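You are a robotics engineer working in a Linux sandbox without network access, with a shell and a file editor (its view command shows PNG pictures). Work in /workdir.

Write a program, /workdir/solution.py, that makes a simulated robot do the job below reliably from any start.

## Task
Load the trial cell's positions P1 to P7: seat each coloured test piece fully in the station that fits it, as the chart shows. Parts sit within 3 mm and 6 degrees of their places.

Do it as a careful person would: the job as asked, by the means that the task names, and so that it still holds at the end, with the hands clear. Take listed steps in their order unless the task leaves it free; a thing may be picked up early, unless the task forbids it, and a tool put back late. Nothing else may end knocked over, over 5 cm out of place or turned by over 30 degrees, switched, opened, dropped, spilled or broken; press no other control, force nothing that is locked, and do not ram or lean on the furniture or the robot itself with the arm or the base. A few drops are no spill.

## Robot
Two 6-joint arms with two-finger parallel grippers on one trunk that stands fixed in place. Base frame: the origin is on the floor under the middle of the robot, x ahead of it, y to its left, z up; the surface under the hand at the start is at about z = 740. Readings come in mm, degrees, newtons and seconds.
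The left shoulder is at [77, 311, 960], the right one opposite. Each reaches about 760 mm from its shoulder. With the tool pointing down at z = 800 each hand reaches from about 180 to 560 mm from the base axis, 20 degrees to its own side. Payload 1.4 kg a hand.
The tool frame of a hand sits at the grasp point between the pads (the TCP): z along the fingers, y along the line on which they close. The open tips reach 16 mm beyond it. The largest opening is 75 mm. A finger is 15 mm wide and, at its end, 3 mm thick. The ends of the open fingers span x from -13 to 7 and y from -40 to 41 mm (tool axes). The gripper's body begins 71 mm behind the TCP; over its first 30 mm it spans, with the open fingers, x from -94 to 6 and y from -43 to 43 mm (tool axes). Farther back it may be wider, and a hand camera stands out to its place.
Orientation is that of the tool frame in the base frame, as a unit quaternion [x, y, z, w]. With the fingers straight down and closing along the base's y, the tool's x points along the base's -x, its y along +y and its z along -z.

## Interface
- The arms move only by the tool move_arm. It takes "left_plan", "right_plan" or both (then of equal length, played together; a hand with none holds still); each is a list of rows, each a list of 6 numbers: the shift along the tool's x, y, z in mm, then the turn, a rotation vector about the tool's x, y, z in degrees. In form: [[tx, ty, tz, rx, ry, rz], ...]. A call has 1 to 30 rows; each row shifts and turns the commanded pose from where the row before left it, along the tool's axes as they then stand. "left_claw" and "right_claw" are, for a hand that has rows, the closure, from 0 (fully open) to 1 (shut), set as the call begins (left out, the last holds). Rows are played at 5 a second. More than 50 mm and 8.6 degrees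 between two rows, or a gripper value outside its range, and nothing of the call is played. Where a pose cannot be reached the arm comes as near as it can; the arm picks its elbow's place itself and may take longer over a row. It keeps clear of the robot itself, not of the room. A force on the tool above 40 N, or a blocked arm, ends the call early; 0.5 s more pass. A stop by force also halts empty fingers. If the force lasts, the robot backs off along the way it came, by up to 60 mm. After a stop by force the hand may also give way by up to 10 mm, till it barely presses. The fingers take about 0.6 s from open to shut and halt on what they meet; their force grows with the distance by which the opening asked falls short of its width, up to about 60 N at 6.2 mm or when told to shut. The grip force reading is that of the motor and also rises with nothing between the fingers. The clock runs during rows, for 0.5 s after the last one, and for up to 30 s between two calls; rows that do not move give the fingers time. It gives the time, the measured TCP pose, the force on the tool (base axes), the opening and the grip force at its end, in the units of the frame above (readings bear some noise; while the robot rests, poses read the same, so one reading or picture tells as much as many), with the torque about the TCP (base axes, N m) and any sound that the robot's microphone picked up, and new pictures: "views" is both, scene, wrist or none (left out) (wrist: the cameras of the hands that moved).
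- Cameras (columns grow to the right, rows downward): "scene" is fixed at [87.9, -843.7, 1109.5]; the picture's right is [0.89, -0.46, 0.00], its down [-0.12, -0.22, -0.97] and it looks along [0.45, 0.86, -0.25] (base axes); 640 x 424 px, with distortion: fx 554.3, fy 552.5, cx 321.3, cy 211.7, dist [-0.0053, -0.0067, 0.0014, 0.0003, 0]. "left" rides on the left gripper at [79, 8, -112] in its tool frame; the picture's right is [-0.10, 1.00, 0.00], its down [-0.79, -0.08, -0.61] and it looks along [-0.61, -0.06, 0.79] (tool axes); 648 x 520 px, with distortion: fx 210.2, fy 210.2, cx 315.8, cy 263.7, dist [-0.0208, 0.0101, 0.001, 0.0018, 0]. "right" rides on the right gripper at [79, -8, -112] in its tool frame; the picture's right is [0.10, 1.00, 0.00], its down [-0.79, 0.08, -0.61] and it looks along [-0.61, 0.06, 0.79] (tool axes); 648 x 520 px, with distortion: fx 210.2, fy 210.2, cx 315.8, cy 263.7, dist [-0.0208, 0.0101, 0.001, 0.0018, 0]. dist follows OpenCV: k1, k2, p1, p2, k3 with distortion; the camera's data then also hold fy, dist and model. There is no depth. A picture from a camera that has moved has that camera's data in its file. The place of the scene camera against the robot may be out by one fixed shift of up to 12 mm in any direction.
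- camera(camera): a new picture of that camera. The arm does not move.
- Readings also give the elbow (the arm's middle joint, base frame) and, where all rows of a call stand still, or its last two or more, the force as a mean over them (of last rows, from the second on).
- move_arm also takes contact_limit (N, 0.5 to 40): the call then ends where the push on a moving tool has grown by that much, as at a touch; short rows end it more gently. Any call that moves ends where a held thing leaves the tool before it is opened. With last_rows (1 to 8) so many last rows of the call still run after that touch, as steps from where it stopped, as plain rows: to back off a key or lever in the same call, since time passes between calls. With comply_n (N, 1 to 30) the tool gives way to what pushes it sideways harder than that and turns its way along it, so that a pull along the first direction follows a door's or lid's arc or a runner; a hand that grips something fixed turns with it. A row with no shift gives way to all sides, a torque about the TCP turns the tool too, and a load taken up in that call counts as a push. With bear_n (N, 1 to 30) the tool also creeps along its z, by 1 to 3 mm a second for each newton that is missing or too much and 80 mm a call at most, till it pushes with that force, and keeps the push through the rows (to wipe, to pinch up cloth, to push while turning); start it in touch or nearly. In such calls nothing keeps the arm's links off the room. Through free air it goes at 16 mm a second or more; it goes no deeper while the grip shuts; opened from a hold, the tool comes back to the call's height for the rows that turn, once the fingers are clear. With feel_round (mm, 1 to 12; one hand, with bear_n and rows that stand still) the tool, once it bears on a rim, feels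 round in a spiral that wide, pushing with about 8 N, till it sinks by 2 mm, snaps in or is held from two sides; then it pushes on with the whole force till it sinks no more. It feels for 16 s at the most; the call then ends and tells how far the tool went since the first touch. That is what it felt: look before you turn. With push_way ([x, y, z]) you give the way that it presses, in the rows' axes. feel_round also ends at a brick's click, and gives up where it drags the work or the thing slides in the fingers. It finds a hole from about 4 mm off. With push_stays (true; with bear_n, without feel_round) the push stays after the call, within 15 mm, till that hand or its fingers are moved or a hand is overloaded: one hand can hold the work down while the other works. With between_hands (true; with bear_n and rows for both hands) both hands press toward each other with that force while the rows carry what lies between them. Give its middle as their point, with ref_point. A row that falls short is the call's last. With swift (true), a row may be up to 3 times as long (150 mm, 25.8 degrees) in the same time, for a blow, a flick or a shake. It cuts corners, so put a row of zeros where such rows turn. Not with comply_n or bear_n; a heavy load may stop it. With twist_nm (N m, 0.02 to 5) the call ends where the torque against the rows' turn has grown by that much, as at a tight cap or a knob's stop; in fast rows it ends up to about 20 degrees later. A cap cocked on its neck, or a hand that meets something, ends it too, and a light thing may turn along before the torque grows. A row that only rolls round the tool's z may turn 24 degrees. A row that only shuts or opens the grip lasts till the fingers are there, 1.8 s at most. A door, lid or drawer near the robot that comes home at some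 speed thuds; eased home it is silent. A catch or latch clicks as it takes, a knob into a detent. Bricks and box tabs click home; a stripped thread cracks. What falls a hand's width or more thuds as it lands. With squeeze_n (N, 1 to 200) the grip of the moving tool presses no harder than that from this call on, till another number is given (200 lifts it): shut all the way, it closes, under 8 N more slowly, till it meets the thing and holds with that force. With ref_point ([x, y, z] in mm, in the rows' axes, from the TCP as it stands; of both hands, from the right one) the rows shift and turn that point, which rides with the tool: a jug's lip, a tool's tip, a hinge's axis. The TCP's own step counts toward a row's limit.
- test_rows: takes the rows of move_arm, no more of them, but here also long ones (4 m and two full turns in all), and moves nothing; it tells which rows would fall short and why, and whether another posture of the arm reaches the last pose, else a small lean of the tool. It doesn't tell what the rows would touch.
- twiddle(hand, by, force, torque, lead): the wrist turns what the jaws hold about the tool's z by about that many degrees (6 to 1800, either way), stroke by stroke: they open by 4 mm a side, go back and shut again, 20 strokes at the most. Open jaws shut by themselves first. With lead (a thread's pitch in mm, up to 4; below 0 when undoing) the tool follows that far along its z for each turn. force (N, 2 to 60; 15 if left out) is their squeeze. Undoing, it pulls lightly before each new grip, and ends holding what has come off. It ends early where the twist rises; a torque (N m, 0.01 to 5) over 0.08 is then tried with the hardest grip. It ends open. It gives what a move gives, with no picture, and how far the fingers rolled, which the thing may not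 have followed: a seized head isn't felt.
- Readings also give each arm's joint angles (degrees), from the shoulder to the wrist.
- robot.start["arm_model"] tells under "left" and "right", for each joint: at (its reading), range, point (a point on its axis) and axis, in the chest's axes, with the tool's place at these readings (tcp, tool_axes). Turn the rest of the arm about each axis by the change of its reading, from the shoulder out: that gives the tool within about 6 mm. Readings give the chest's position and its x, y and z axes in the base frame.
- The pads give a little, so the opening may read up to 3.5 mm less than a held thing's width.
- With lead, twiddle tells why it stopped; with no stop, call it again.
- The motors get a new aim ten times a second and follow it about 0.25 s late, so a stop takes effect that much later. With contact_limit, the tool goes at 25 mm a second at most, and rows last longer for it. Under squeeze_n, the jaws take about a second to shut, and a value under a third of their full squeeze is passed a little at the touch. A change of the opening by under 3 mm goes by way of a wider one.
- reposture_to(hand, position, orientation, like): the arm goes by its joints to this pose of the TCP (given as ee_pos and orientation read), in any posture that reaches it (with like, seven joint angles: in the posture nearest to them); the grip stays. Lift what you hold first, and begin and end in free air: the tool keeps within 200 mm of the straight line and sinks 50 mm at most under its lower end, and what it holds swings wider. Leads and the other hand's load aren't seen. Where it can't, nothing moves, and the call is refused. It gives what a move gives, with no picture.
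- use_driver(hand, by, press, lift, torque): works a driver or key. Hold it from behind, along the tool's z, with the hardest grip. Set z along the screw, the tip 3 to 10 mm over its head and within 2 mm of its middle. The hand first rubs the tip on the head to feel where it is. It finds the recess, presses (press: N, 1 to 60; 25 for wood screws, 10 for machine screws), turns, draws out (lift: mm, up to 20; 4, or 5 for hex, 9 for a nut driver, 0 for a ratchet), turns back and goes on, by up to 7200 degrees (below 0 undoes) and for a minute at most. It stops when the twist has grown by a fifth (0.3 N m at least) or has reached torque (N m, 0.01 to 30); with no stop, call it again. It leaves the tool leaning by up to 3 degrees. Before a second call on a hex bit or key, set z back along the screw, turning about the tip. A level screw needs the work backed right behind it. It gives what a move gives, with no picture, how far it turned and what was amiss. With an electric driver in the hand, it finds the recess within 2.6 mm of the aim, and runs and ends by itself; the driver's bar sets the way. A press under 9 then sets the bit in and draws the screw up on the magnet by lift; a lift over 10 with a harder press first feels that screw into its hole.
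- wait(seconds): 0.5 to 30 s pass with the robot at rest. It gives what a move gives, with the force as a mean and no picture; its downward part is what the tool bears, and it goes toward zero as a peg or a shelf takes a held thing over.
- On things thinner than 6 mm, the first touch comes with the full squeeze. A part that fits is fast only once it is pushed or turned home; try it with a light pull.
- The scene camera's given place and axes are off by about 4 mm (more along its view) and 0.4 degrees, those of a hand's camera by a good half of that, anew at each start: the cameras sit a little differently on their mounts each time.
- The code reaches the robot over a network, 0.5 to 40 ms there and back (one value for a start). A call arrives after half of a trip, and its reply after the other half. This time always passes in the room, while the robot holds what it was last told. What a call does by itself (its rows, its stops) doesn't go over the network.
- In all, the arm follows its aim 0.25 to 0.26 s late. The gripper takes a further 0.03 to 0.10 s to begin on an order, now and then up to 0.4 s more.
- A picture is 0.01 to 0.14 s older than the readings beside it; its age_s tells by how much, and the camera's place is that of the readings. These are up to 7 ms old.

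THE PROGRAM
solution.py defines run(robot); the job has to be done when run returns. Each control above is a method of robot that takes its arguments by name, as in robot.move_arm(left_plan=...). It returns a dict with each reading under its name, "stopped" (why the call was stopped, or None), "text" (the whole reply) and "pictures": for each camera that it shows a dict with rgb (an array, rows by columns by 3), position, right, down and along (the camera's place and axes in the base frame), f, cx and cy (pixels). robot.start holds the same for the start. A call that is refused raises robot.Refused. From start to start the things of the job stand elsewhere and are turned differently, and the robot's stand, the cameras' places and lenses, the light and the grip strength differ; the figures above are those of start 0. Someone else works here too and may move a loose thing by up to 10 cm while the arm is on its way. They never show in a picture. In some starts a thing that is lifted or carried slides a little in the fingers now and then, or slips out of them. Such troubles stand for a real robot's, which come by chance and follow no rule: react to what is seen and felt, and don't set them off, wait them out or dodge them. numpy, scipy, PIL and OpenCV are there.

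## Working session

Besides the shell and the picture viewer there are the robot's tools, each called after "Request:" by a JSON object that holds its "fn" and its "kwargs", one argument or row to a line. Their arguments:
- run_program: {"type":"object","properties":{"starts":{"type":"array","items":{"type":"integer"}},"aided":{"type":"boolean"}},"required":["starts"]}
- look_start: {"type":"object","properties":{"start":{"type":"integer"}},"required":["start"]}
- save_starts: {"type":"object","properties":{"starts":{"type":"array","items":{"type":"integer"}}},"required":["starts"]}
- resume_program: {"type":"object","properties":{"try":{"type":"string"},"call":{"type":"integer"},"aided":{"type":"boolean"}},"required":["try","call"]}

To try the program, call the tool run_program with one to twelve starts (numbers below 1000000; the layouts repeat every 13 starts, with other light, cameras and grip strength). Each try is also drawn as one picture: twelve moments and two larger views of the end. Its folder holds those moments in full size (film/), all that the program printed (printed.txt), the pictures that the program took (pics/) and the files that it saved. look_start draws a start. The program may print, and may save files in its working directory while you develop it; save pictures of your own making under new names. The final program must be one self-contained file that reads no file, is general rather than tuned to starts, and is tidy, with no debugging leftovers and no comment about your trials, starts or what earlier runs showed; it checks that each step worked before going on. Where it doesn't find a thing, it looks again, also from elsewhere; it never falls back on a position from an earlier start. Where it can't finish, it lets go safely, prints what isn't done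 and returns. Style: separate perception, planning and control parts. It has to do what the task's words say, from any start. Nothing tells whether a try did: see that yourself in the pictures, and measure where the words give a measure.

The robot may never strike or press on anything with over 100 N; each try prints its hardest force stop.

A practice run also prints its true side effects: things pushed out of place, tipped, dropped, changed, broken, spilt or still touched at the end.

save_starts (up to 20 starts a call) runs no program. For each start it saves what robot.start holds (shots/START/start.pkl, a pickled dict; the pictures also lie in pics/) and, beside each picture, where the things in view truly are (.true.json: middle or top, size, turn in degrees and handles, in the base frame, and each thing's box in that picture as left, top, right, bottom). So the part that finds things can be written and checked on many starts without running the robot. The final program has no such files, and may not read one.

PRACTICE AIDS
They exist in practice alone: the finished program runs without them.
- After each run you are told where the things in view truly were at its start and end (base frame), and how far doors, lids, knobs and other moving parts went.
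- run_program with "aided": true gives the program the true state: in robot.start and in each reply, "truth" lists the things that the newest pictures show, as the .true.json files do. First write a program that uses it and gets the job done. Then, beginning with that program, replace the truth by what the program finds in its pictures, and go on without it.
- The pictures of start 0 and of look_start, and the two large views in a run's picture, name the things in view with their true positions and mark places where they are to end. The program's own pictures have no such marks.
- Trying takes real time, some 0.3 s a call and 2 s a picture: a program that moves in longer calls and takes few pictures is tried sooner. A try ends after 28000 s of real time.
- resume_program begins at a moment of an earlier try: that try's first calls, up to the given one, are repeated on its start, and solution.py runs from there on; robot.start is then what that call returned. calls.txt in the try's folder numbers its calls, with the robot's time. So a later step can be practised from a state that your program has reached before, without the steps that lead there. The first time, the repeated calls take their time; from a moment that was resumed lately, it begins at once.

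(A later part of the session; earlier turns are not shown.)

```bash
cd /workdir && cat src/30_vision.py
```

```text
# ====================================================================================== perception

GAMMA = 2.2


def white_of(picture):
    """The colour that grey has in this camera."""
    rgb = picture["rgb"].reshape(-1, 3).astype(np.float32)
    grey = rgb[(rgb.min(1) > 50) & (rgb.max(1) < 245) & (np.ptp(rgb, axis=1) < .25 * rgb.max(1))]
    return np.median(grey / grey.mean(1, keepdims=True), 0) if len(grey) else np.ones(3, np.float32)


class View:
    """A picture with its lens, its pose in the cell and the things that hide parts of it."""

    def __init__(self, picture, white):
        self.light = cv2.GaussianBlur((picture["rgb"].astype(np.float32) / white) ** GAMMA, (0, 0), .5)
        self.image = self.light ** (1 / GAMMA)
        self.size = np.array(self.image.shape[1::-1])
        self.focal = np.array([picture["f"], picture.get("fy", picture["f"])])
        self.centre = np.array([picture["cx"], picture["cy"]])
        self.lens = np.array(picture.get("dist", [0] * 5), float)
        left, _, right = np.linalg.svd(np.array([picture[key] for key in ("right", "down", "along")]).T)
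        self.given = shift(*picture["position"])
        self.given[:3, :3] = left @ right
        self.pose = self.given
        self.robot = []         # the robot's own solids, in the camera's frame
        self.registered = False

    def pixels(self, local):
        flat = local[..., :2] / np.maximum(local[..., 2:], 1.)
        x, y = flat[..., 0], flat[..., 1]
        k1, k2, p1, p2, k3 = self.lens
        r2 = np.minimum(x * x + y * y, 6)
        gain = 1 + r2 * (k1 + r2 * (k2 + r2 * k3))
        bent = np.stack([x * gain + 2 * p1 * x * y + p2 * (r2 + 2 * x * x),
                         y * gain + 2 * p2 * x * y + p1 * (r2 + 2 * y * y)], -1)
        return np.clip(bent * self.focal + self.centre, -2e4, 2e4)

    def shows(self, local):
        uv = self.pixels(local)
        inside = (uv > 4).all(-1) & (uv < self.size - 5).all(-1)
        return inside & (norm(local[..., :2], axis=-1) < 2.2 * local[..., 2])

    def project(self, points):
        return self.pixels(carry(inv(self.pose), points))

    def grain(self, pose):
        """Millimetres per pixel at a thing with this pose."""
        return norm(pose[:3, 3] - self.pose[:3, 3]) / self.focal[0]

    def on_level(self, uv, z):
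        """Where a pixel's ray meets a level plane of the cell; None if it does not."""
        matrix = np.c_[np.diag(np.r_[self.focal, 0])[:, :2], np.r_[self.centre, 1]]
        flat = cv2.undistortPoints(np.array(uv, float).reshape(1, 1, 2), matrix, self.lens).ravel()
        way = self.pose[:3, :3] @ np.r_[flat, 1]
        length = (z - self.pose[Z, 3]) / way[Z]
        return self.pose[:3, 3] + length * way if length > 0 else None

    def sample(self, image, uv):
        uv = uv.astype(np.float32)
        return cv2.remap(image, uv[..., 0], uv[..., 1], cv2.INTER_LINEAR, borderMode=cv2.BORDER_REPLICATE)

    def cover(self, solids, pose=None, grow=0):
        """Mask of solids that are given in the cell, or in a frame with this pose in the camera."""
        mask = np.zeros(self.size[::-1], np.uint8)
        pose = inv(self.pose) if pose is None else pose
        for solid in solids:
            local = carry(pose, solid.corners)
            if (local[:, Z] > 5).any():
                behind = local[:, Z] <= 5
                local = np.vstack([local[~behind], *(towards_lens(local[~behind], b) for b in local[behind])])
                fill_hull(mask, self.pixels(local))
        return cv2.dilate(mask, np.ones((2 * grow + 1,) * 2, np.uint8)) > 0

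    @cached_property
    def robot_mask(self):
        return self.cover(self.robot, EYE, grow=1)

    @cached_property
    def hsv(self):
        return cv2.cvtColor(self.image / 255, cv2.COLOR_RGB2HSV)

    def hue_match(self, hue, tolerance):
        off = np.abs((self.hsv[..., 0] - hue + 180) % 360 - 180)
        return ramp(off, 1.25 * tolerance, .75 * tolerance) * ramp(self.hsv[..., 2], .04, .1)

    def tint(self, piece):
        """How much each pixel has the piece's colour, from 0 to 1; None for the white piece."""
        if piece.hue is None:
            return None
        saturation = self.hsv[..., 1]
        gaps = [abs(piece.hue - other.hue) for other in PIECES if other is not piece and other.hue is not None]
        tint = self.hue_match(piece.hue, min(30, min(gaps) / 2)) * ramp(saturation, .2, .38)
        if abs(piece.hue - PLATE_HUE) < 30:
            tint = np.where(self.cover([PLATE], grow=2), tint * ramp(saturation, .48, .62), tint)
        return tint

    @cached_property
    def whiteness(self):
        """How much each pixel outshines the table, leaving out the labels and the metal that may glint."""
        light, plain = self.hsv[..., 2], (self.hsv[..., 1] < .18) & ~self.robot_mask
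        on_table = plain & self.cover([TABLE])
        round_about = cv2.medianBlur((255 * light.clip(0, 1)).astype(np.uint8), 121) / 255
        table = np.maximum(round_about, np.median(light[on_table]) if on_table.any() else 1)
        return (ramp(light / table, 1.1, 1.25) * plain * ~self.cover(BRIGHT_PARTS, grow=2)).astype(np.float32)

    def marks_of(self, piece):
        """How surely each pixel shows the piece, and how surely it does not."""
        tint = self.tint(piece)
        if tint is None:
            return self.whiteness, ramp(self.hsv[..., 1], .18, .3)
        rail = self.cover(RAIL_FRAME if abs(piece.hue - RAIL_HUE) < 30 else [], grow=2)
        return tint * ~rail, 1 - self.hue_match(piece.hue, 30) * ramp(self.hsv[..., 1], .15, .3)

    def level_map(self, image, xs, ys, z):
        """The image as it would lie on a level plane of the cell, and which of that is in view."""
        x, y = np.meshgrid(xs, ys, indexing="ij")
        local = carry(inv(self.pose), np.stack([x, y, np.full_like(x, z)], -1))
        return self.sample(image.astype(np.float32), self.pixels(local)), self.shows(local)


def towards_lens(points, behind):
    """Where the lines from the points to one behind the camera come close to the lens."""
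    part = (points[:, Z:] - 5) / (points[:, Z:] - behind[Z])
    return points + part * (behind - points)


def fill_hull(mask, uv, value=1):
    hull = cv2.convexHull(np.round(uv * 8).astype(np.int32))
    cv2.fillConvexPoly(mask, hull, value, shift=3)


# ---- fitting a shape to the edges in a picture

EDGE_NOISE = .7


@dataclass
class Fit:
    change: np.ndarray       # the correction that was found, as a pose
    information: np.ndarray  # how firmly the picture fixes it
    quality: float           # the share of the expected edge points that lie on an edge
    count: int


def find_edges(view, uv, normals, kinds, reach, tint=None, outer=None):
    """The offset along each normal to the likeliest edge, and that edge's strength."""
    steps = np.arange(-reach - 1.5, reach + 1.51, .5)
    across = uv[:, None] + steps[:, None] * normals[:, None]
    tangents = (normals[:, ::-1] * [1, -1])[:, None]
    linear = sum(view.sample(view.light, across + k * tangents) for k in (-1, 0, 1)) / 3
    profile = linear ** (1 / GAMMA)
    slope = profile[:, 3:-1] - profile[:, 1:-3]
    strength = np.sqrt(np.square(slope).mean(2))
    strength[kinds == BRIGHT_INSIDE] = slope[kinds == BRIGHT_INSIDE].mean(2).clip(0)
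    light = np.pad(profile[kinds == BRIGHT_LINE].mean(2), ((0, 0), (2, 2)), mode="edge")
    strength[kinds == BRIGHT_LINE] = (light[:, 4:-4] - np.maximum(light[:, :-8], light[:, 8:])).clip(0)
    offsets, middle = steps[3:-3], strength[:, 1:-1]
    peaks = (middle >= strength[:, :-2]) & (middle > strength[:, 2:]) & (middle > 3.5)
    score = peaks * np.sqrt(middle) * np.exp(-.5 * (offsets / (.6 * reach)) ** 2)
    if tint is not None:
        colour = view.sample(tint, across)
        fall = (colour[:, :-6] - colour[:, 6:]).clip(0)
        score *= np.where(outer[:, None], .25 + fall, 1)
    rows, best = np.arange(len(uv)), score.argmax(1)
    found, peak = score[rows, best] > 0, middle[rows, best]
    # A lens blurs light, not grey values: the edge's true middle is where the light changes fastest.
    steepness = np.where((kinds == BRIGHT_LINE)[:, None], strength, norm(linear[:, 3:-1] - linear[:, 1:-3], axis=2))
    best = np.clip(best - 1 + steepness[rows[:, None], best[:, None] + [0, 1, 2]].argmax(1), 0, len(offsets) - 1)
    before, top, after = (steepness[rows, best + k] for k in range(3))
    between = np.clip(.25 * (before - after) / np.minimum(before - 2 * top + after, -1e-6), -.25, .25)
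    return np.where(found, offsets[best] + between, 0), np.where(found, peak, 0)


def fit_edges(view, shape, pivot, placing, covariance, reaches, blockers=(), tint=None, start=None):
    """Finds the change for which the shape, at pivot @ change @ placing in the camera, fits the picture.

    The covariance tells how large a change is likely; blockers are solids in the camera's frame."""
    prior = inv(covariance)
    change = np.zeros(6) if start is None else np.array(start, float)
    for turn, reach in enumerate(reaches):
        in_pivot = pose_of(change) @ placing
        in_camera = pivot @ in_pivot
        if turn in (0, len(reaches) - 2):
            points, along, kinds, outer = shape.edges_seen_from(inv(in_camera)[:3, 3])
            local = carry(in_camera, points)
            seen = np.flatnonzero(view.shows(local))
            for solid in (*view.robot, *blockers):
                seen = seen[~solid.hides(np.zeros(3), local[seen])]
            points, along, kinds, outer = points[seen], along[seen], kinds[seen], outer[seen]
        if len(points) < 12:
            return Fit(EYE, np.zeros((6, 6)), 0., 0)
        local = carry(in_camera, points)
        uv = view.pixels(local)
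        normals = unit(view.pixels(carry(in_camera, points + .5 * along)) - uv)[:, ::-1] * [1, -1]
        offsets, strength = find_edges(view, uv, normals, kinds, reach, tint, outer)
        pull = normals * view.focal / local[:, Z:]
        pull = np.c_[pull, -dot(pull, local[:, :2]) / local[:, Z]] @ pivot[:3, :3]
        slopes = np.c_[pull, np.radians(np.cross(carry(in_pivot, points) - change[:3], pull))]
        trust = ramp(strength, 0, 25) * np.where(kinds >= BRIGHT_INSIDE, 3, 1) / EDGE_NOISE ** 2
        step = np.zeros(6)
        for width in (.5, .5, .3, .2, .2, .2):
            weighted = slopes.T * trust / (1 + ((offsets - slopes @ step) / (width * reach)) ** 2)
            information = weighted @ slopes
            step = np.linalg.solve(information + prior, weighted @ offsets - prior @ change)
        change += step
    on_edge = (strength > 0) & (np.abs(offsets - slopes @ step) < .8)
    quality = np.average(on_edge, weights=np.where(kinds >= BRIGHT_INSIDE, 3, 1))
    return Fit(pose_of(change), information, quality, len(points))


# ---- finding the cell

CELL_QUALITY = .6


def plate_guesses(views, distance, yaws, count):
    """Where the blue plate may be, as poses in the frame in which the views' poses are given."""
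    step, half = 5., 300.
    axis = np.arange(-distance - half, distance + half + 1, step)
    evidence = np.zeros((len(axis), len(axis)), np.float32)
    for view in views:
        blue = view.hue_match(PLATE_HUE, 30) * ramp(view.hsv[..., 1], .14, .26)
        flat, shown = view.level_map((blue - .25) * ~view.robot_mask, axis, axis, 0.)
        evidence += flat * shown
    x, y = np.meshgrid(*[np.arange(-half, half + 1, step)] * 2, indexing="ij")
    guesses = []
    for yaw in yaws:
        cos, sin = spin(Z, yaw)[:2, X]
        u, v = x * cos + y * sin, y * cos - x * sin
        beyond = np.maximum(np.maximum(PLATE_X[0] - u, u - PLATE_X[1]), np.abs(v) - PLATE_Y[1])
        template = np.select([beyond < 0, beyond < 30], [1, -1.5]).astype(np.float32)
        score = cv2.matchTemplate(evidence, template, cv2.TM_CCORR)
        i, j = np.unravel_index(score.argmax(), score.shape)
        guesses.append((score[i, j], shift(axis[i] + half, axis[j] + half) @ spin(Z, yaw)))
    return [pose for _, pose in sorted(guesses, key=lambda guess: -guess[0])[:count]]


def search_cell(view, distance, yaws):
    """The camera's pose in the cell, when its present estimate may be far off."""
    fits = []
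    for guess in plate_guesses([view], distance, yaws, 3):
        pivot = inv(view.pose) @ guess
        for nudge in ((0, 0, 0), (8, 0, 0), (-8, 0, 0), (0, 8, 0), (0, -8, 0), (0, 0, 2), (0, 0, -2)):
            fit = fit_edges(view, CELL, pivot, EYE, spread(30, 30, 20, 4, 4, 4), (12, 9, 6, 4, 3, 2, 2),
                            start=np.r_[nudge[:2], 0, 0, 0, nudge[2]])
            fits.append((fit.quality * (fit.count > 150), inv(pivot @ fit.change)))
            if fits[-1][0] > CELL_QUALITY + .1:
                return fits[-1]
    return max(fits, key=lambda found: found[0])


def find_mount(view, tool, opening):
    """The camera's true pose on its hand, from the outline of the fingers."""
    nominal = inv(tool) @ view.given
    fit = fit_edges(view, finger_shape(opening), EYE, inv(nominal), spread(3, 3, 3, .25, .25, .25),
                    (14, 10, 6, 4, 3, 2, 2))
    dbg("mount", fit)
    return nominal @ inv(fit.change)


class Calibration:
    """Where the cell stands and how the arms differ from their readings, learnt from pictures."""

    ARM_USUAL = np.r_[np.zeros(6), .55, .25, .45, .39, 0, 0, 0, .2, .2]   # offsets, sag, wind-up
    ARM_SPREAD = np.r_[np.full(6, 2.5), np.full(3, .5), np.full(6, .15)]
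    LEFT_OVER = spread(.7, .7, .7, .17, .17, .17)

    def __init__(self):
        self.prior = inv(spread(30, 30, 10, .25, .35, 4, *self.ARM_SPREAD, *self.ARM_SPREAD))
        self.restart(EYE)

    def restart(self, cell):
        self.usual = np.r_[cell[:3, 3], vector_of(spin(Y, .6) @ cell)[3:], self.ARM_USUAL, self.ARM_USUAL]
        self.values, self.covariance = self.usual.copy(), inv(self.prior)
        self.sightings = {hand: [] for hand in SIDES}

    @property
    def cell(self):
        return pose_of(self.values[:6])

    def joint_error(self, hand, joints, lag=0., values=None):
        """True joint angles less their readings; lag is the reading less the command."""
        values = self.values if values is None else values
        arm = values[..., 6:21] if hand == "left" else values[..., 21:]
        sag = np.insert(arm[..., 6:9] * gravity_levers(hand, joints), [0, 3, 3], 0, axis=-1)
        return arm[..., :6] + sag + arm[..., 9:] * lag

    def tool(self, hand, joints, lag=0., values=None):
        """The tool's true pose in the cell at these readings."""
        cell = pose_of((self.values if values is None else values)[..., :6])
        return inv(cell) @ tool_at(hand, joints + self.joint_error(hand, joints, lag, values))

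    def readings_for(self, hand, tool):
        true = joints_for(hand, self.cell @ tool)
        return true - self.joint_error(hand, true)

    def linearised(self, hand, joints, lag, mount, measured):
        """The cameras' modelled poses against the measured ones, and the slopes of that."""
        trials = self.values + np.vstack([np.zeros(len(self.values)), .01 * np.eye(len(self.values))])
< truncated lines 304-310 >
...0]
        return pose, slopes @ self.covariance @ slopes.T + 2 * self.LEFT_OVER

    def add(self, hand, joints, lag, mount, measured, information):
        weight = information @ inv(np.eye(6) + self.LEFT_OVER @ information)
        self.sightings[hand].append((joints, lag, mount, measured, weight))
        for _ in range(2):
            normal, pull = self.prior.copy(), self.prior @ (self.usual - self.values)
            for name, sightings in self.sightings.items():
                if sightings:
                    *seen, weights = (np.array(column) for column in zip(*sightings))
                    misses, slopes = self.linearised(name, *seen)
                    oddness = np.einsum("ni,nij,nj->n", misses, weights, misses)
                    weights = weights / (1 + oddness / 60 * (len(sightings) > 4))[:, None, None]
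                    weighted = np.einsum("nik,nij->nkj", slopes, weights)
                    normal += np.einsum("nkj,njl->kl", weighted, slopes)
                    pull -= np.einsum("nkj,nj->k", weighted, misses)
            self.covariance = inv(normal)
            self.values = self.values + self.covariance @ pull


def gravity_levers(hand, joints):
    """How far the hand's weight hangs out from joints 2, 3 and 4, against a middling posture."""
    elbow, bend, _, tool = arm_frames(hand, joints)
    points = np.stack([carry(tool, np.array([[-20., 0., -120.]]))[..., 0, :], elbow[..., :3, 3], bend[..., :3, 3]])
    heading = np.radians(-SIDES[hand] * joints[..., 0])
    weight, at_elbow, at_bend = dot((points - shoulder_of(hand))[..., :2], np.stack([np.cos(heading), np.sin(heading)], -1))
    return np.stack([(weight - SHOULDER_OUT) / 400, (weight - at_elbow) / 250, (weight - at_bend) / 100], -1)


# ---- finding the pieces

PIECE_QUALITY, HELD_QUALITY = .5, .72
WHOLE_TABLE = np.array([TABLE_X, TABLE_Y]).T


@dataclass
class Sighting:
    pose: np.ndarray
    score: float
    grain: float        # mm per pixel
    flat: bool = True   # whether the piece was taken to rest on a level floor

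    @property
    def worth(self):
        return self.score - .08 * self.grain


def floor_under(x, y):
    """The level on which a loose piece would rest here."""
    return np.where((PLATE_X[0] < x) & (x < PLATE_X[1]) & (np.abs(y) < PLATE_Y[1]), 0., TABLE_LEVEL)


def on_table(x, y):
    """Whether a loose piece may be here: on the table and not in the chart."""
    return (TABLE_X[0] < x) & (x < TABLE_X[1]) & (np.abs(y) < TABLE_Y[1]) & ((x < 230) | (np.abs(y) > 380))


def resting(piece, turn, x, y):
    """The pose of a piece that lies at this place under this turn."""
    return shift(x, y, floor_under(x, y) - carry(turn, piece.shape.corners)[:, Z].min()) @ turn


def stencil(view, piece, pose):
    """A mask of the piece's outline, and its corner in the picture."""
    outlines = [view.project(carry(pose, solid.corners)) for solid in piece.shape.solids]
    corner = np.floor(np.vstack(outlines).min(0))
    mask = np.zeros(np.clip(np.vstack(outlines).max(0) - corner + 2, 2, 400).astype(int)[::-1], np.float32)
    for outline in outlines:
        fill_hull(mask, outline - corner)
    return mask, corner


def colour_patches(view, piece, tint, area):
    """Places within the area where the picture has about a piece's worth of its colour."""
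    patches = cv2.morphologyEx((tint > .5).astype(np.uint8), cv2.MORPH_OPEN, np.ones((2, 2)))
    _, _, sizes, middles = cv2.connectedComponentsWithStats(cv2.morphologyEx(patches, cv2.MORPH_CLOSE, np.ones((3, 3))))
    places = []
    for size, uv in zip(sizes[1:, cv2.CC_STAT_AREA], middles[1:]):
        place = view.on_level(uv, TABLE_LEVEL + 22) if size > 15 else None
        if place is not None and on_table(*place[:2]) and (area[0] < place[:2]).all() and (place[:2] < area[1]).all():
            share = size / stencil(view, piece, resting(piece, EYE, *place[:2]))[0].sum().clip(1)
            if .15 < share < 3.5:
                places.append((abs(np.log(share)), place))
    return [place for _, place in sorted(places, key=lambda entry: entry[0])[:3]]


def coloured_guesses(view, piece, hidden, area):
    """Resting poses of a coloured piece, each with how well its outline covers the colour."""
    tint = view.marks_of(piece)[0]
    turns = [spin(Z, yaw) @ rest for k, rest in enumerate(piece.rests)
             for yaw in (np.arange(0, 180, 15.) if k else piece.yaws)]
    for middle in colour_patches(view, piece, tint, area):
        span = int(90 * view.focal[0] / max(carry(inv(view.pose), middle[None])[0, Z], 60)) + 6
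        origin = np.round(view.project(middle[None])[0]) - span
        window = np.stack(np.meshgrid(*[np.arange(2 * span)] * 2), -1) + origin
        inside = (window >= 0).all(-1) & (window < view.size).all(-1)
        colour, bare = (view.sample(image.astype(np.float32), window) * inside for image in (tint, (1 - tint) * ~hidden))
        guesses = []
        for turn in turns:
            pose = resting(piece, turn, *middle[:2])
            mask, corner = stencil(view, piece, pose)
            if max(mask.shape) >= 2 * span:
                continue
            hits, misses = (cv2.matchTemplate(image, mask, cv2.TM_CCORR) for image in (colour, bare))
            row, column = np.unravel_index((hits - .7 * misses).argmax(), hits.shape)
            near = colour[max(row - 6, 0):row + mask.shape[0] + 6, max(column - 6, 0):column + mask.shape[1] + 6]
            place = view.on_level(view.project(pose[None, :3, 3])[0] + origin + [column, row] - corner, pose[Z, 3])
            if place is not None:
                overlap = hits[row, column] / max(near.sum() + misses[row, column], .6 * mask.sum())
                guesses.append((overlap, resting(piece, turn, *place[:2])))
        yield from sorted(guesses, key=lambda guess: -guess[0])[:5]


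def white_guesses(view, piece, hidden, area):
    """Resting poses of the link: its top is brighter than all round it, with two dark holes if upright."""
    step, border = 2., 20
    xs, ys = (np.arange(low - border * step, high + border * step, step) for low, high in area.T)
    x, y = np.meshgrid(xs[border:-border], ys[border:-border], indexing="ij")
    brightness = np.where(hidden | view.cover(LABEL_CARDS, grow=1), np.nan, view.image.min(2) + 10)
    guesses = [], []
    for floor in (TABLE_LEVEL, 0.):
        light, shown = view.level_map(brightness, xs, ys, floor + 23)
        light = np.log(np.where(shown, light, np.nan))
        possible = on_table(x, y) & (floor_under(x, y) == floor)
        for yaw in np.arange(0, 180, 10.) if possible.any() else ():
            def at(*points):
                offsets = border + np.round(np.array(points) @ spin(Z, yaw)[:2, :2].T / step).astype(int)
                return np.array([light[i:i + x.shape[0], j:j + x.shape[1]] for i, j in offsets])

            def darker(points, contrast):
                return np.nan_to_num(np.clip((face - at(*points)) / contrast, -1, 1), nan=.3)

            face = at((0, 0), (7, 5), (7, -5), (-7, 5), (-7, -5)).min(0)
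            ring = darker([(u, v) for u in (-22, 0, 22) for v in (-17, 17)] + [(-38, 0), (38, 0)], .1).mean(0)
            upright = .55 * ring + .45 * darker([(-19, 0), (19, 0)], .3).min(0)
            lying = .9 * ring - darker([(-26, 0), (-17, 0), (17, 0), (26, 0)], .15).max(0).clip(0)
            for rest, score, found in zip(piece.rests, (upright, lying), guesses):
                score = cv2.blur(np.where(possible & np.isfinite(face), score, 0).astype(np.float32), (2, 2))
                best = np.unravel_index(score.argmax(), score.shape)
                found.append((score[best], resting(piece, spin(Z, yaw) @ rest, x[best], y[best])))
    return [guess for found in guesses for guess in sorted(found, key=lambda guess: -guess[0])[:5]]


def blockers_near(view, pose, others):
    """The solids of the cell and of other pieces that may hide a thing at this pose, in the camera's frame."""
    return [solid.placed(inv(view.pose)) for solid in (*CELL.solids, *others)
            if norm(solid.middle - pose[:3, 3]) < solid.radius + 200]


def refine_piece(view, piece, pose, covariance, reaches, others, tint, start=None):
    """Fits a piece that is near this pose in the cell; the covariance is in the cell's axes."""
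    middle = shift(*pose[:3, 3])
    fit = fit_edges(view, piece.shape, inv(view.pose) @ middle, inv(middle) @ pose, covariance, reaches,
                    blockers_near(view, pose, others), tint, start)
    return middle @ fit.change @ inv(middle) @ pose, fit


def colour_share(view, piece, pose, others, tint):
    """How much of what should show of a piece at this pose has its colour."""
    local = carry(inv(view.pose) @ pose, .75 * piece.shape.samples[0])
    local = local[view.shows(local)]
    for solid in (*view.robot, *blockers_near(view, pose, others)):
        local = local[~solid.hides(np.zeros(3), local)]
    return view.sample(tint, view.pixels(local)[None]).mean() if len(local) > 10 else 0.


def find_piece(view, piece, others=(), near=None, radius=130.):
    """The best sighting of a loose piece in this view, or None. Others are solids that may hide it."""
    area = WHOLE_TABLE if near is None else np.array([near[:2] - radius, near[:2] + radius])
    tint = view.tint(piece)
    hidden = view.robot_mask | view.cover([*CELL.solids, *RAIL_FRAME, *others], grow=1)
    sightings = []
    for likeness, guess in (white_guesses if tint is None else coloured_guesses)(view, piece, hidden, area):
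        if likeness > .5:
            pose, fit = refine_piece(view, piece, guess, spread(8, 8, 1, .3, .3, 12), (5, 4, 3, 2, 2), others, tint)
            grain = view.grain(pose)
            doubt = .06 * grain * (pose[Z, Z] < .9)
            if fit.quality > PIECE_QUALITY:
                sightings.append(Sighting(pose, (likeness + fit.quality) / 2 - doubt, grain))
    return max(sightings, key=lambda sighting: sighting.score, default=None)


# ---- finding a piece that may lean on something, from several views

class Silhouette:
    """What one view shows of a piece round a point: how far its colour reaches, and where it is not."""

    DIRECTIONS = circle(1, 16)

    def __init__(self, view, piece, middle, others):
        self.view, self.piece, self.grain = view, piece, view.grain(shift(*middle))
        sure, bare = view.marks_of(piece)
        eye, solids = view.pose[:3, 3], [*CELL.solids, *others]
        in_front = [solid for solid in solids if solid.distance(eye) < norm(middle - eye)]
        self.bare = (bare * ~(view.robot_mask | view.cover(in_front, grow=1))).astype(np.float32)
        patches = cv2.connectedComponents(cv2.morphologyEx((sure > .5).astype(np.uint8), cv2.MORPH_OPEN, np.ones((3, 3))))[1]
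        near = np.setdiff1d(patches[view.cover([around([middle], 18)])], 0)
        pixels = np.argwhere(np.isin(patches, near))[:, ::-1]
        self.reach = (pixels @ self.DIRECTIONS.T).max(0) if len(pixels) else None

    def misfit(self, poses):
        """By about how many millimetres the piece at these poses differs from what is seen."""
        shape = self.piece.shape
        inner = self.view.project(carry(poses, .85 * shape.samples[0][::4]))
        spill = self.view.sample(self.bare, inner.reshape(-1, *inner.shape[-2:])).mean(-1).reshape(poses.shape[:-2])
        if self.reach is None:
            return 12 * spill
        beyond = ((self.view.project(carry(poses, shape.corners)) @ self.DIRECTIONS.T).max(-2) - self.reach) * self.grain
        return 12 * spill + np.minimum(np.maximum(-beyond, .15 * beyond), 15).mean(-1)


def meeting_point(views, piece, place):
    """The point near a place on which the views agree that it has the piece's colour."""
    across = np.arange(-90, 91, 6.)
    points = np.stack(np.meshgrid(place[X] + across, place[Y] + across, np.arange(-4, 110, 6.)), -1).reshape(len(across), -1, 3)
    evidence = -.002 * points[..., Z]
    for view in views:
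        size = int(24 / view.grain(shift(*place))) + 1
        local = carry(inv(view.pose), points)
        evidence += np.sqrt(view.sample(cv2.blur(view.marks_of(piece)[0], (size, size)), view.pixels(local)).clip(0)) * view.shows(local)
    return points.reshape(-1, 3)[evidence.argmax()]


def tumbled_guesses(piece, middle, misfit):
    """Distinct poses of any turn near a point that have a low misfit, the best first."""
    random = np.random.default_rng(0)
    turns = Rotation.random(3000, random).as_rotvec(degrees=True)
    poses = pose_of(np.c_[middle + random.normal(0, 5, turns.shape), turns])
    poses = poses[np.argsort(misfit(poses))[:60]]
    for size in np.geomspace(6, .6, 16):
        changes = random.normal(0, size, (20, 1, 6)) * [1, 1, 1, 3, 3, 3] * np.sign(np.arange(20))[:, None, None]
        trials = poses @ pose_of(changes)
        poses = trials[misfit(trials).argmin(0), np.arange(len(poses))]
    guesses = []
    for pose in poses[np.argsort(misfit(poses))]:
        if all(norm(vector_of(inv(guess) @ piece.like(pose, guess)) / [1, 1, 1, 3, 3, 3]) > 5 for guess in guesses):
            guesses.append(pose)
    return guesses


def refine_jointly(views, piece, pose, others):
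    """Fits a piece to the edges in several views at once; its pose and the quality of the fit."""
    tints = [view.tint(piece) for view in views]
    for size, reach in ((3, 6), (2, 4), (1, 3), (.3, 2)):
        freedom = spread(*size * np.array([1, 1, 1, 3, 3, 3]))
        fits = [refine_piece(view, piece, pose, freedom, (reach, reach), others, tint)[1] for view, tint in zip(views, tints)]
        pull = sum((fit.information + inv(freedom)) @ vector_of(fit.change) for fit in fits)
        middle = shift(*pose[:3, 3])
        pose = middle @ pose_of(np.linalg.solve(sum(fit.information for fit in fits) + inv(freedom), pull)) @ inv(middle) @ pose
    return pose, sum(fit.quality * fit.count for fit in fits) / (sum(fit.count for fit in fits) + 20)


def locate_piece(views, piece, place, others):
    """A sighting of a piece that lies near a place in any way at all, or None."""
    middle = meeting_point(views, piece, place)
    silhouettes = [Silhouette(view, piece, middle, others) for view in views]
    if sum(silhouette.reach is not None for silhouette in silhouettes) < 2:
        return None

    def misfit(poses):
        return np.mean([silhouette.misfit(poses) for silhouette in silhouettes], 0)

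    flat = [sighting.pose for sighting in filter(None, (find_piece(view, piece, others, middle, 50.) for view in views))]
    fits = [refine_jointly(views, piece, guess, others) for guess in flat + tumbled_guesses(piece, middle, misfit)[:25]]
    score, pose = max(((quality - .05 * misfit(pose[None])[0], pose) for pose, quality in fits), key=lambda fit: fit[0])
    dbg("located", views, piece, pose, score, [(q, misfit(p[None])[0]) for p, q in fits])
    return Sighting(pose, score, views[0].grain(pose), flat=False) if score > .36 else None
```

```bash
cd /workdir && cat src/35_observer.py src/60_job.py
```

```text
def solids_of(places, without=None):
    return [solid.placed(pose) for piece, pose in places.items() if piece is not without
            for solid in piece.shape.solids]


def squared_up(piece, held, pinch):
    """The pose in the tool that a piece takes when the jaws close on it with this pinch."""
    lines = held[:3, :3] @ piece.symmetries[:, :3, :3] @ pinch.turn[:3, Y]
    line = lines[lines[:, Y].argmax()]
    axis = np.cross(line, EYE[:3, Y])
    turned = pose_of(np.r_[0, 0, 0, unit(axis) * np.degrees(np.arcsin(norm(axis)))]) @ held
    return moved(turned, [0, -turned[Y, 3], 0])


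class Grasp:
    """The pose of a held piece in the tool, with its covariance about the piece's middle."""

    def __init__(self, pose, pinch):
        twist = np.r_[0, 0, 0, pose[:3, Z]] * (3 if pinch.on_corners else 0)
        self.pose = pose
        self.covariance = spread(1, .3, 1, .3, .6, .3) + np.outer(twist, twist)
        self.slide = spread(3, .4, 3, .4, 2.5, .4) + np.outer(twist, twist)

    def update(self, seen, noise):
        """Takes in a measured change; one that is too large for chance means that the piece has slid."""
        slid = seen @ np.linalg.solve(self.covariance + noise, seen) > 16
        covariance = self.covariance + self.slide * (2 if slid else .002)
        gain, middle = covariance @ inv(covariance + noise), shift(*self.pose[:3, 3])
        self.pose = middle @ pose_of(gain @ seen) @ inv(middle) @ self.pose
        self.covariance = covariance - gain @ covariance
        return slid


class Observer:
    """Keeps what the cameras have told: the calibration and the places of the pieces."""

    def __init__(self, start, arms):
        self.arms, self.places, self.sightings = arms, {}, {}
        self.hints = {}     # where each piece was when it was lost from sight
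        self.whites = {name: white_of(picture) for name, picture in start["pictures"].items()}
        self.mounts = {hand: find_mount(View(start["pictures"][hand], self.whites[hand]),
                                        tool_at(hand, arm.joints), arm.opening) for hand, arm in arms.items()}
        self.calibration = Calibration()
        self.scene_pose = None

    def view(self, camera, picture):
        """A view whose pose is still the one that the robot gave, in the base frame."""
        view = View(picture, self.whites[camera])
        solids = list(STAND)
        for hand, arm in self.arms.items():
            links = arm_solids(hand, arm.joints + self.calibration.joint_error(hand, arm.joints))
            solids += links[:1] if hand == camera else links
        if camera in self.arms:
            arm, mount = self.arms[camera], self.mounts[camera]
            view.pose = self.calibration.cell @ self.calibration.tool(camera, arm.joints, arm.lag) @ mount
            view.robot = [solid.placed(inv(mount)) for solid in hand_solids(arm.opening)]
        view.robot += [solid.placed(inv(view.pose)) for solid in solids]
        return view

    def guess_cell(self, views):
        """Starts the calibration from the blue plate that these base-frame views show."""
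        level = shift(400, 0, PLATE_ABOVE_FLOOR)
        for view in views:
            view.pose = inv(level) @ view.pose
        self.calibration.restart(level @ plate_guesses(views, 700, np.arange(-90, 91, 3), 1)[0])

    def scene_view(self, picture):
        view = self.view("scene", picture)
        view.pose = inv(self.calibration.cell) @ view.pose
        if self.scene_pose is None:
            quality, pose = search_cell(view, 40, np.arange(-4, 5, 2))
            self.scene_pose = pose if quality > CELL_QUALITY else None
        if self.scene_pose is not None:
            view.pose, view.registered = self.scene_pose, True
        return view

    def hand_view(self, hand, picture, piece=None, held=None, learn=True):
        """A view from a hand, which may hold a piece, fitted to the cell where enough of that shows."""
        arm, mount, view = self.arms[hand], self.mounts[hand], self.view(hand, picture)
        expected, covariance = self.calibration.camera(hand, arm.joints, arm.lag, mount)
        view.pose, start = expected, None
        blockers = [solid.placed(inv(expected)) for solid in solids_of(self.places, piece)]
        if piece is not None:
            blockers += [solid.placed(inv(mount) @ held) for solid in piece.shape.solids]
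        doubt = np.sqrt(np.diag(covariance)[3:].max())
        if doubt > 1:
            quality, pose = search_cell(view, 120, np.arange(-15, 16, 3))
            start = vector_of(inv(pose) @ expected) if quality > CELL_QUALITY else None
        for looseness, reaches in ((1, (5, 3, 2, 2)), (25, (14, 10, 7, 5, 3, 2, 2))):
            fit = fit_edges(view, CELL, EYE, inv(expected), looseness * covariance, reaches, blockers, start=start)
            wanted = CELL_QUALITY + .12 * ramp(fit.count, 1200, 400) * (looseness > 1)
            view.registered = fit.quality > wanted and fit.count > (200 if doubt > 1 else 80)
            if view.registered or fit.count < 200:
                break
        dbg("view", self, hand, view, fit, expected, picture)
        if view.registered:
            view.pose = expected @ inv(fit.change)
            if learn:
                self.calibration.add(hand, arm.joints, arm.lag, mount, view.pose, fit.information)
        return view

    def knows(self, hand):
        return bool(self.calibration.sightings[hand])

    def spot(self, view, piece, anywhere=False):
        """Looks for a loose piece near its last place, or anywhere; returns the sighting."""
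        last = self.places.get(piece)
        near = None if anywhere or last is None else last[:3, 3]
        sighting = find_piece(view, piece, solids_of(self.places, piece), near)
        dbg("spot", view, piece, sighting)
        return sighting if sighting and sighting.score > (.78 if piece.hue is None else .66) else None

    def track(self, view, piece):
        """A close sighting of a piece that should still be where it was last seen, or None."""
        pose, fit = refine_piece(view, piece, self.places[piece], spread(3, 3, .7, .3, .3, 3), (7, 5, 3, 2, 2),
                                 solids_of(self.places, piece), view.tint(piece))
        tracked = Sighting(pose, fit.quality * (fit.count > 25), view.grain(pose))
        dbg("track", view, piece, tracked)
        if tracked.score > HELD_QUALITY:
            return tracked
        return self.spot(view, piece) or (tracked if tracked.score > PIECE_QUALITY + .05 else None)

    def find_again(self, view, piece):
        """A sighting of a piece that was noted before and may have been moved since, or None."""
        if piece.in_station(self.places[piece]):
            return self.sightings[piece] if self.check_station(view, piece) else None
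        return self.spot(view, piece) or self.track(view, piece)

    def take_note(self, view, pieces, anywhere=False):
        """Updates the places of these loose pieces from a view, where it is the better witness."""
        for piece in pieces:
            new, old = self.spot(view, piece, anywhere), self.sightings.get(piece)
            if new is None:
                continue
            elsewhere = old is not None and norm(new.pose[:3, 3] - old.pose[:3, 3]) > 40
            if old is None or new.worth > old.worth or (elsewhere and not anywhere and new.score > .85):
                self.note(piece, new)

    def note(self, piece, sighting):
        self.places[piece], self.sightings[piece] = sighting.pose, sighting

    def forget(self, piece):
        if piece in self.places:
            self.hints[piece] = self.places.pop(piece)[:3, 3]
        self.sightings.pop(piece, None)

    def refine_grasp(self, view, hand, piece, grasp):
        """Brings what is known of a held piece's pose in the tool up to date with a picture."""
        mount, tint, middle = self.mounts[hand], view.tint(piece), shift(*grasp.pose[:3, 3])
        near = [solid.placed(inv(view.pose)) for solid in (*CELL.solids, *solids_of(self.places, piece))]

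        def fit_from(start, reaches):
            return fit_edges(view, piece.shape, inv(mount) @ middle, inv(middle) @ grasp.pose, grasp.slide, reaches,
                             near, tint, start)

        fit = fit_from(None, (5, 3, 2, 2))
        if fit.quality < HELD_QUALITY:
            fits = [fit_from((x, 0, z, 0, 0, 0), (5, 4, 3, 2, 2)) for x in (-5, 0, 5) for z in (-4, 0, 5, 11)]
            other = max(fits, key=lambda fit: fit.quality - .004 * norm(vector_of(fit.change)))
            fit = other if other.quality > fit.quality + .06 else fit
        slid = None
        if fit.quality > PIECE_QUALITY and fit.count > 25:
            sight = np.r_[unit(middle[:3, 3] - mount[:3, 3]), 0, 0, 0]
            noise = 3 * inv(fit.information + inv(grasp.slide)) + .7 * np.outer(sight, sight)
            noise += spread(.2, .2, .2, .5, 2, .5)
            slid = grasp.update(vector_of(fit.change), noise)
        dbg("held", self, view, hand, piece, grasp, fit, slid)

    def check_station(self, view, piece):
        """Looks whether a piece stands in its station, at whatever depth, and notes it if so."""
        others, tint, sightings = solids_of(self.places, piece), view.tint(piece), []
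        axes = np.kron(np.eye(2), piece.seat[:3, :3])
        freedom = axes @ spread(.4, .4, 5, 5 if piece.rolls else 1, 1, 1) @ axes.T
        rolls = (0, -15, 15) if piece.rolls else (0,)
        for height, roll in product(np.arange(0, piece.stroke + 3, 5), rolls if view.registered else ()):
            pose, fit = refine_piece(view, piece, piece.seat @ shift(z=height) @ spin(X, roll), freedom,
                                     (5, 4, 3, 2, 2), others, tint)
            likeness = fit.quality if tint is None else colour_share(view, piece, pose, others, tint)
            if likeness > .62 and fit.quality > .45 and fit.count > 25 and piece.in_station(pose):
                score = (likeness + fit.quality) / 2 - .003 * abs(piece.off_seat(pose)[Z])
                sightings.append(Sighting(pose, score, view.grain(pose)))
        if sightings:
            self.note(piece, max(sightings, key=lambda sighting: sighting.score))
        dbg("station", view, piece, self.sightings[piece] if sightings else None)
        return bool(sightings)


# ============================================================================================= job

SEATED, SQUARE = 2.2, 5.    # height over its seat and turn from it up to which a piece counts as home
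ATTEMPTS = 6
SEARCH_SLANTS = 0, 25, -25  # each round of the job looks for lost pieces from other sides


class Job:
    def __init__(self, robot):
        self.robot = robot
        arms = {hand: Arm(robot, hand) for hand in SIDES}
        self.observer = Observer(robot.start, arms)
        self.places = self.observer.places
        self.planner = Planner(self.observer.calibration, self.places)
        self.hands = {hand: Hand(arm, self.observer, self.planner) for hand, arm in arms.items()}

    def seated(self, piece):
        if piece not in self.places or not piece.in_station(self.places[piece]):
            return False
        off = piece.off_seat(self.places[piece])
        return off[Z] < SEATED and norm(off[3:]) < SQUARE

    @property
    def loose(self):
        return [piece for piece in PIECES if not self.seated(piece)]

    def use(self, name):
        """Hands the work to one arm; the other one goes out of its way."""
        if any(hand.piece for hand in self.hands.values()):
            raise Mishap("a hand still holds a piece")
        self.hands[other_hand(name)].park()
        return self.hands[name]

    # ---- looking

    def scene_view(self):
        return self.observer.scene_view(self.robot.camera(camera="scene")["pictures"]["scene"])

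    def look_at(self, name, target, distance, turn=0., lean=20.):
        """A view of a point from one hand, or None if the arm cannot get one."""
        tool = self.planner.viewpoint(name, target, distance, turn, lean)
        if tool is None:
            return None
        hand = self.use(name)
        hand.travel(tool, 50.)
        hand.arm.open(FULL_OPENING)
        return hand.look()

    def look_near(self, target, distance, turn=0., lean=20.):
        """A view of a point from the nearest hand that can get one, or None."""
        views = (self.look_at(name, target, distance, turn, lean) for name in self.planner.nearest_first(target))
        return next(filter(None, views), None)

    def survey(self):
        """Finds the cell, calibrates each arm on it and notes where the pieces stand."""
        pictures = self.robot.start["pictures"]
        self.observer.guess_cell([self.observer.view(name, picture) for name, picture in pictures.items()])
        for name in SIDES:
            self.observer.hand_view(name, pictures[name])
        for name, side in SIDES.items():
            for target, turn, lean in (((110, 0, 0), 0, 35), ((-40, 150 * side, 0), 50 * side, 10),
                                       ((30, 330 * side, 0), -40 * side, 25)):
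                view = self.attempt(self.look_at, name, target, 220, turn, lean)
                if view and self.observer.knows(name):
                    self.observer.take_note(view, PIECES, anywhere=True)
        self.planner.hands = [name for name in SIDES if self.observer.knows(name)]
        dbg("surveyed", self)

    def views_for(self, piece, slant):
        """Views in which a lost piece may show: where it was last, then the whole table."""
        hint = self.observer.hints.get(piece)
        places = [] if hint is None else [((*hint[:2], 0), 120, turn) for turn in (0, 45, -45)]
        places += [((x, y, 0), 200, 0) for y in (0, 250, -250, 480, -480) for x in (30, -180)]
        for count, (target, distance, turn) in enumerate(places):
            yield self.attempt(self.look_near, target, distance, turn + slant)
            if count == 0:
                yield self.scene_view()

    def search(self, piece, slant):
        for view in filter(None, self.views_for(piece, slant)):
            if not self.observer.check_station(view, piece):
                self.observer.take_note(view, [piece], anywhere=True)
            if piece in self.places:
                return
        raise Mishap(f"the {piece.name} is nowhere to be seen")

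    def neighbours(self, piece):
        """The other loose pieces near a piece, the nearest first."""
        gaps = {other: norm(self.places[other][:3, 3] - self.places[piece][:3, 3]) for other in self.places
                if other is not piece and not other.in_station(self.places[other])}
        return [other for other in sorted(gaps, key=gaps.get) if gaps[other] < 200]

    def scout(self, piece):
        """Takes a closer look at the pieces round a piece, if any was seen only from afar."""
        sightings = self.observer.sightings
        for other in self.neighbours(piece):
            if other in sightings and sightings[other].grain > 1.35:
                view = self.look_near(self.places[other][:3, 3], 110)
                if view:
                    self.observer.take_note(view, [piece, *self.neighbours(piece)])

    def confirm(self, piece, views=()):
        """Looks at a piece in its station, from one side after another, till it is seen to be home."""
        self.observer.forget(piece)
        further = (self.look_near(piece.seat[:3, 3], 90, turn, 45) for turn in (25, -25))
        for view in filter(None, chain(views, further)):
            if self.observer.check_station(view, piece) and self.seated(piece):
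                return

    def inspect(self):
        """Looks over the loaded stations once more."""
        doubtful = [piece for piece in PIECES if self.seated(piece)]
        for piece in doubtful[1::3]:
            view = self.look_near(piece.seat[:3, 3], 130) if piece in doubtful else None
            if view:
                doubtful = [other for other in doubtful if view.grain(other.seat) > 1.4
                            or not (self.observer.check_station(view, other) and self.seated(other))]
        for piece in doubtful:
            self.confirm(piece)

    # ---- handling

    def approach(self, piece, planning):
        """Brings a hand over a piece, wherever that has got to meanwhile; returns the plan for it."""
        plan = planning(piece)
        for _ in range(ATTEMPTS):
            if plan is None:
                raise Mishap(f"no grip reaches the {piece.name}")
            dbg("plan", self, piece, plan)
            hand, planned = self.use(plan.hand), self.places[piece]
            hand.travel(moved(plan.tool, HOVER * way_out(plan.tool, plan.upward)))
            hand.arm.open(plan.pinch.opening)
            view = hand.look()
            self.observer.take_note(view, self.neighbours(piece))
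            sighting = self.observer.find_again(view, piece)
            if sighting is None:
                self.observer.forget(piece)
                raise Mishap(f"the {piece.name} is not where it was")
            self.observer.note(piece, sighting)
            change = sighting.pose @ inv(piece.like(planned, sighting.pose))
            adapted = change @ plan.tool
            if norm(adapted[:3, 3] - plan.tool[:3, 3]) < 10 and norm(vector_of(change)[3:]) < 8:
                plan.tool = adapted
                if self.planner.still_good(plan, piece):
                    return plan
            plan = planning(piece)
        raise Mishap(f"the {piece.name} does not stay put")

    def transfer(self, piece, planning):
        """One pick and place, with a look at where the piece has ended."""
        plan = self.approach(piece, planning)
        hand = self.hands[plan.hand]
        hand.pick(piece, plan)
        if plan.goal is None:
            hand.insert()
            self.confirm(piece, [hand.look()])
        else:
            hand.put_down(plan.goal)
            self.observer.take_note(hand.look(), [piece])

    def advance(self, piece):
        """Does the next thing that brings a piece nearer to its seat."""
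        self.scout(piece)
        blocker = self.planner.blocker_of(piece, self.planner.plan_transfer(piece), self.neighbours(piece))
        dbg("blocker", blocker)
        if blocker:
            self.transfer(blocker, self.planner.plan_shift)
        else:
            self.transfer(piece, self.planner.plan_transfer)

    def free_hands(self):
        """Draws both hands into free air; a piece that is still held is set down on the table."""
        for hand in self.hands.values():
            hand.back_off()
        for hand in self.hands.values():
            if hand.piece is not None:
                hand.put_down(self.planner.plan_rest(hand.name, hand.piece, hand.held, hand.pinch))

    def attempt(self, step, *arguments):
        """The result of a step; after a mishap the hands are got free and the result is None."""
        for action in (partial(step, *arguments), *[self.free_hands] * 4):
            try:
                return action()
            except (Mishap, self.robot.Refused) as mishap:
                dbg("MISHAP", mishap)
                print(mishap)

    def load(self, piece, slant):
        for _ in range(2 * ATTEMPTS):
            if piece not in self.places:
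                self.attempt(self.search, piece, slant)
            if piece not in self.places or self.seated(piece):
                return
            self.attempt(self.advance, piece)

    def run(self):
        self.survey()
        for slant in SEARCH_SLANTS:
            for piece in self.loose:
                self.load(piece, slant)
            self.attempt(self.inspect)
            if not self.loose:
                break
        for hand in self.hands.values():
            self.attempt(hand.park)
        missing = ", ".join(piece.name for piece in self.loose)
        print(f"Not done: not seated are {missing}." if missing else "All seven pieces are seated.")


def run(robot):
    dbg("start", robot)
    Job(robot).run()
```

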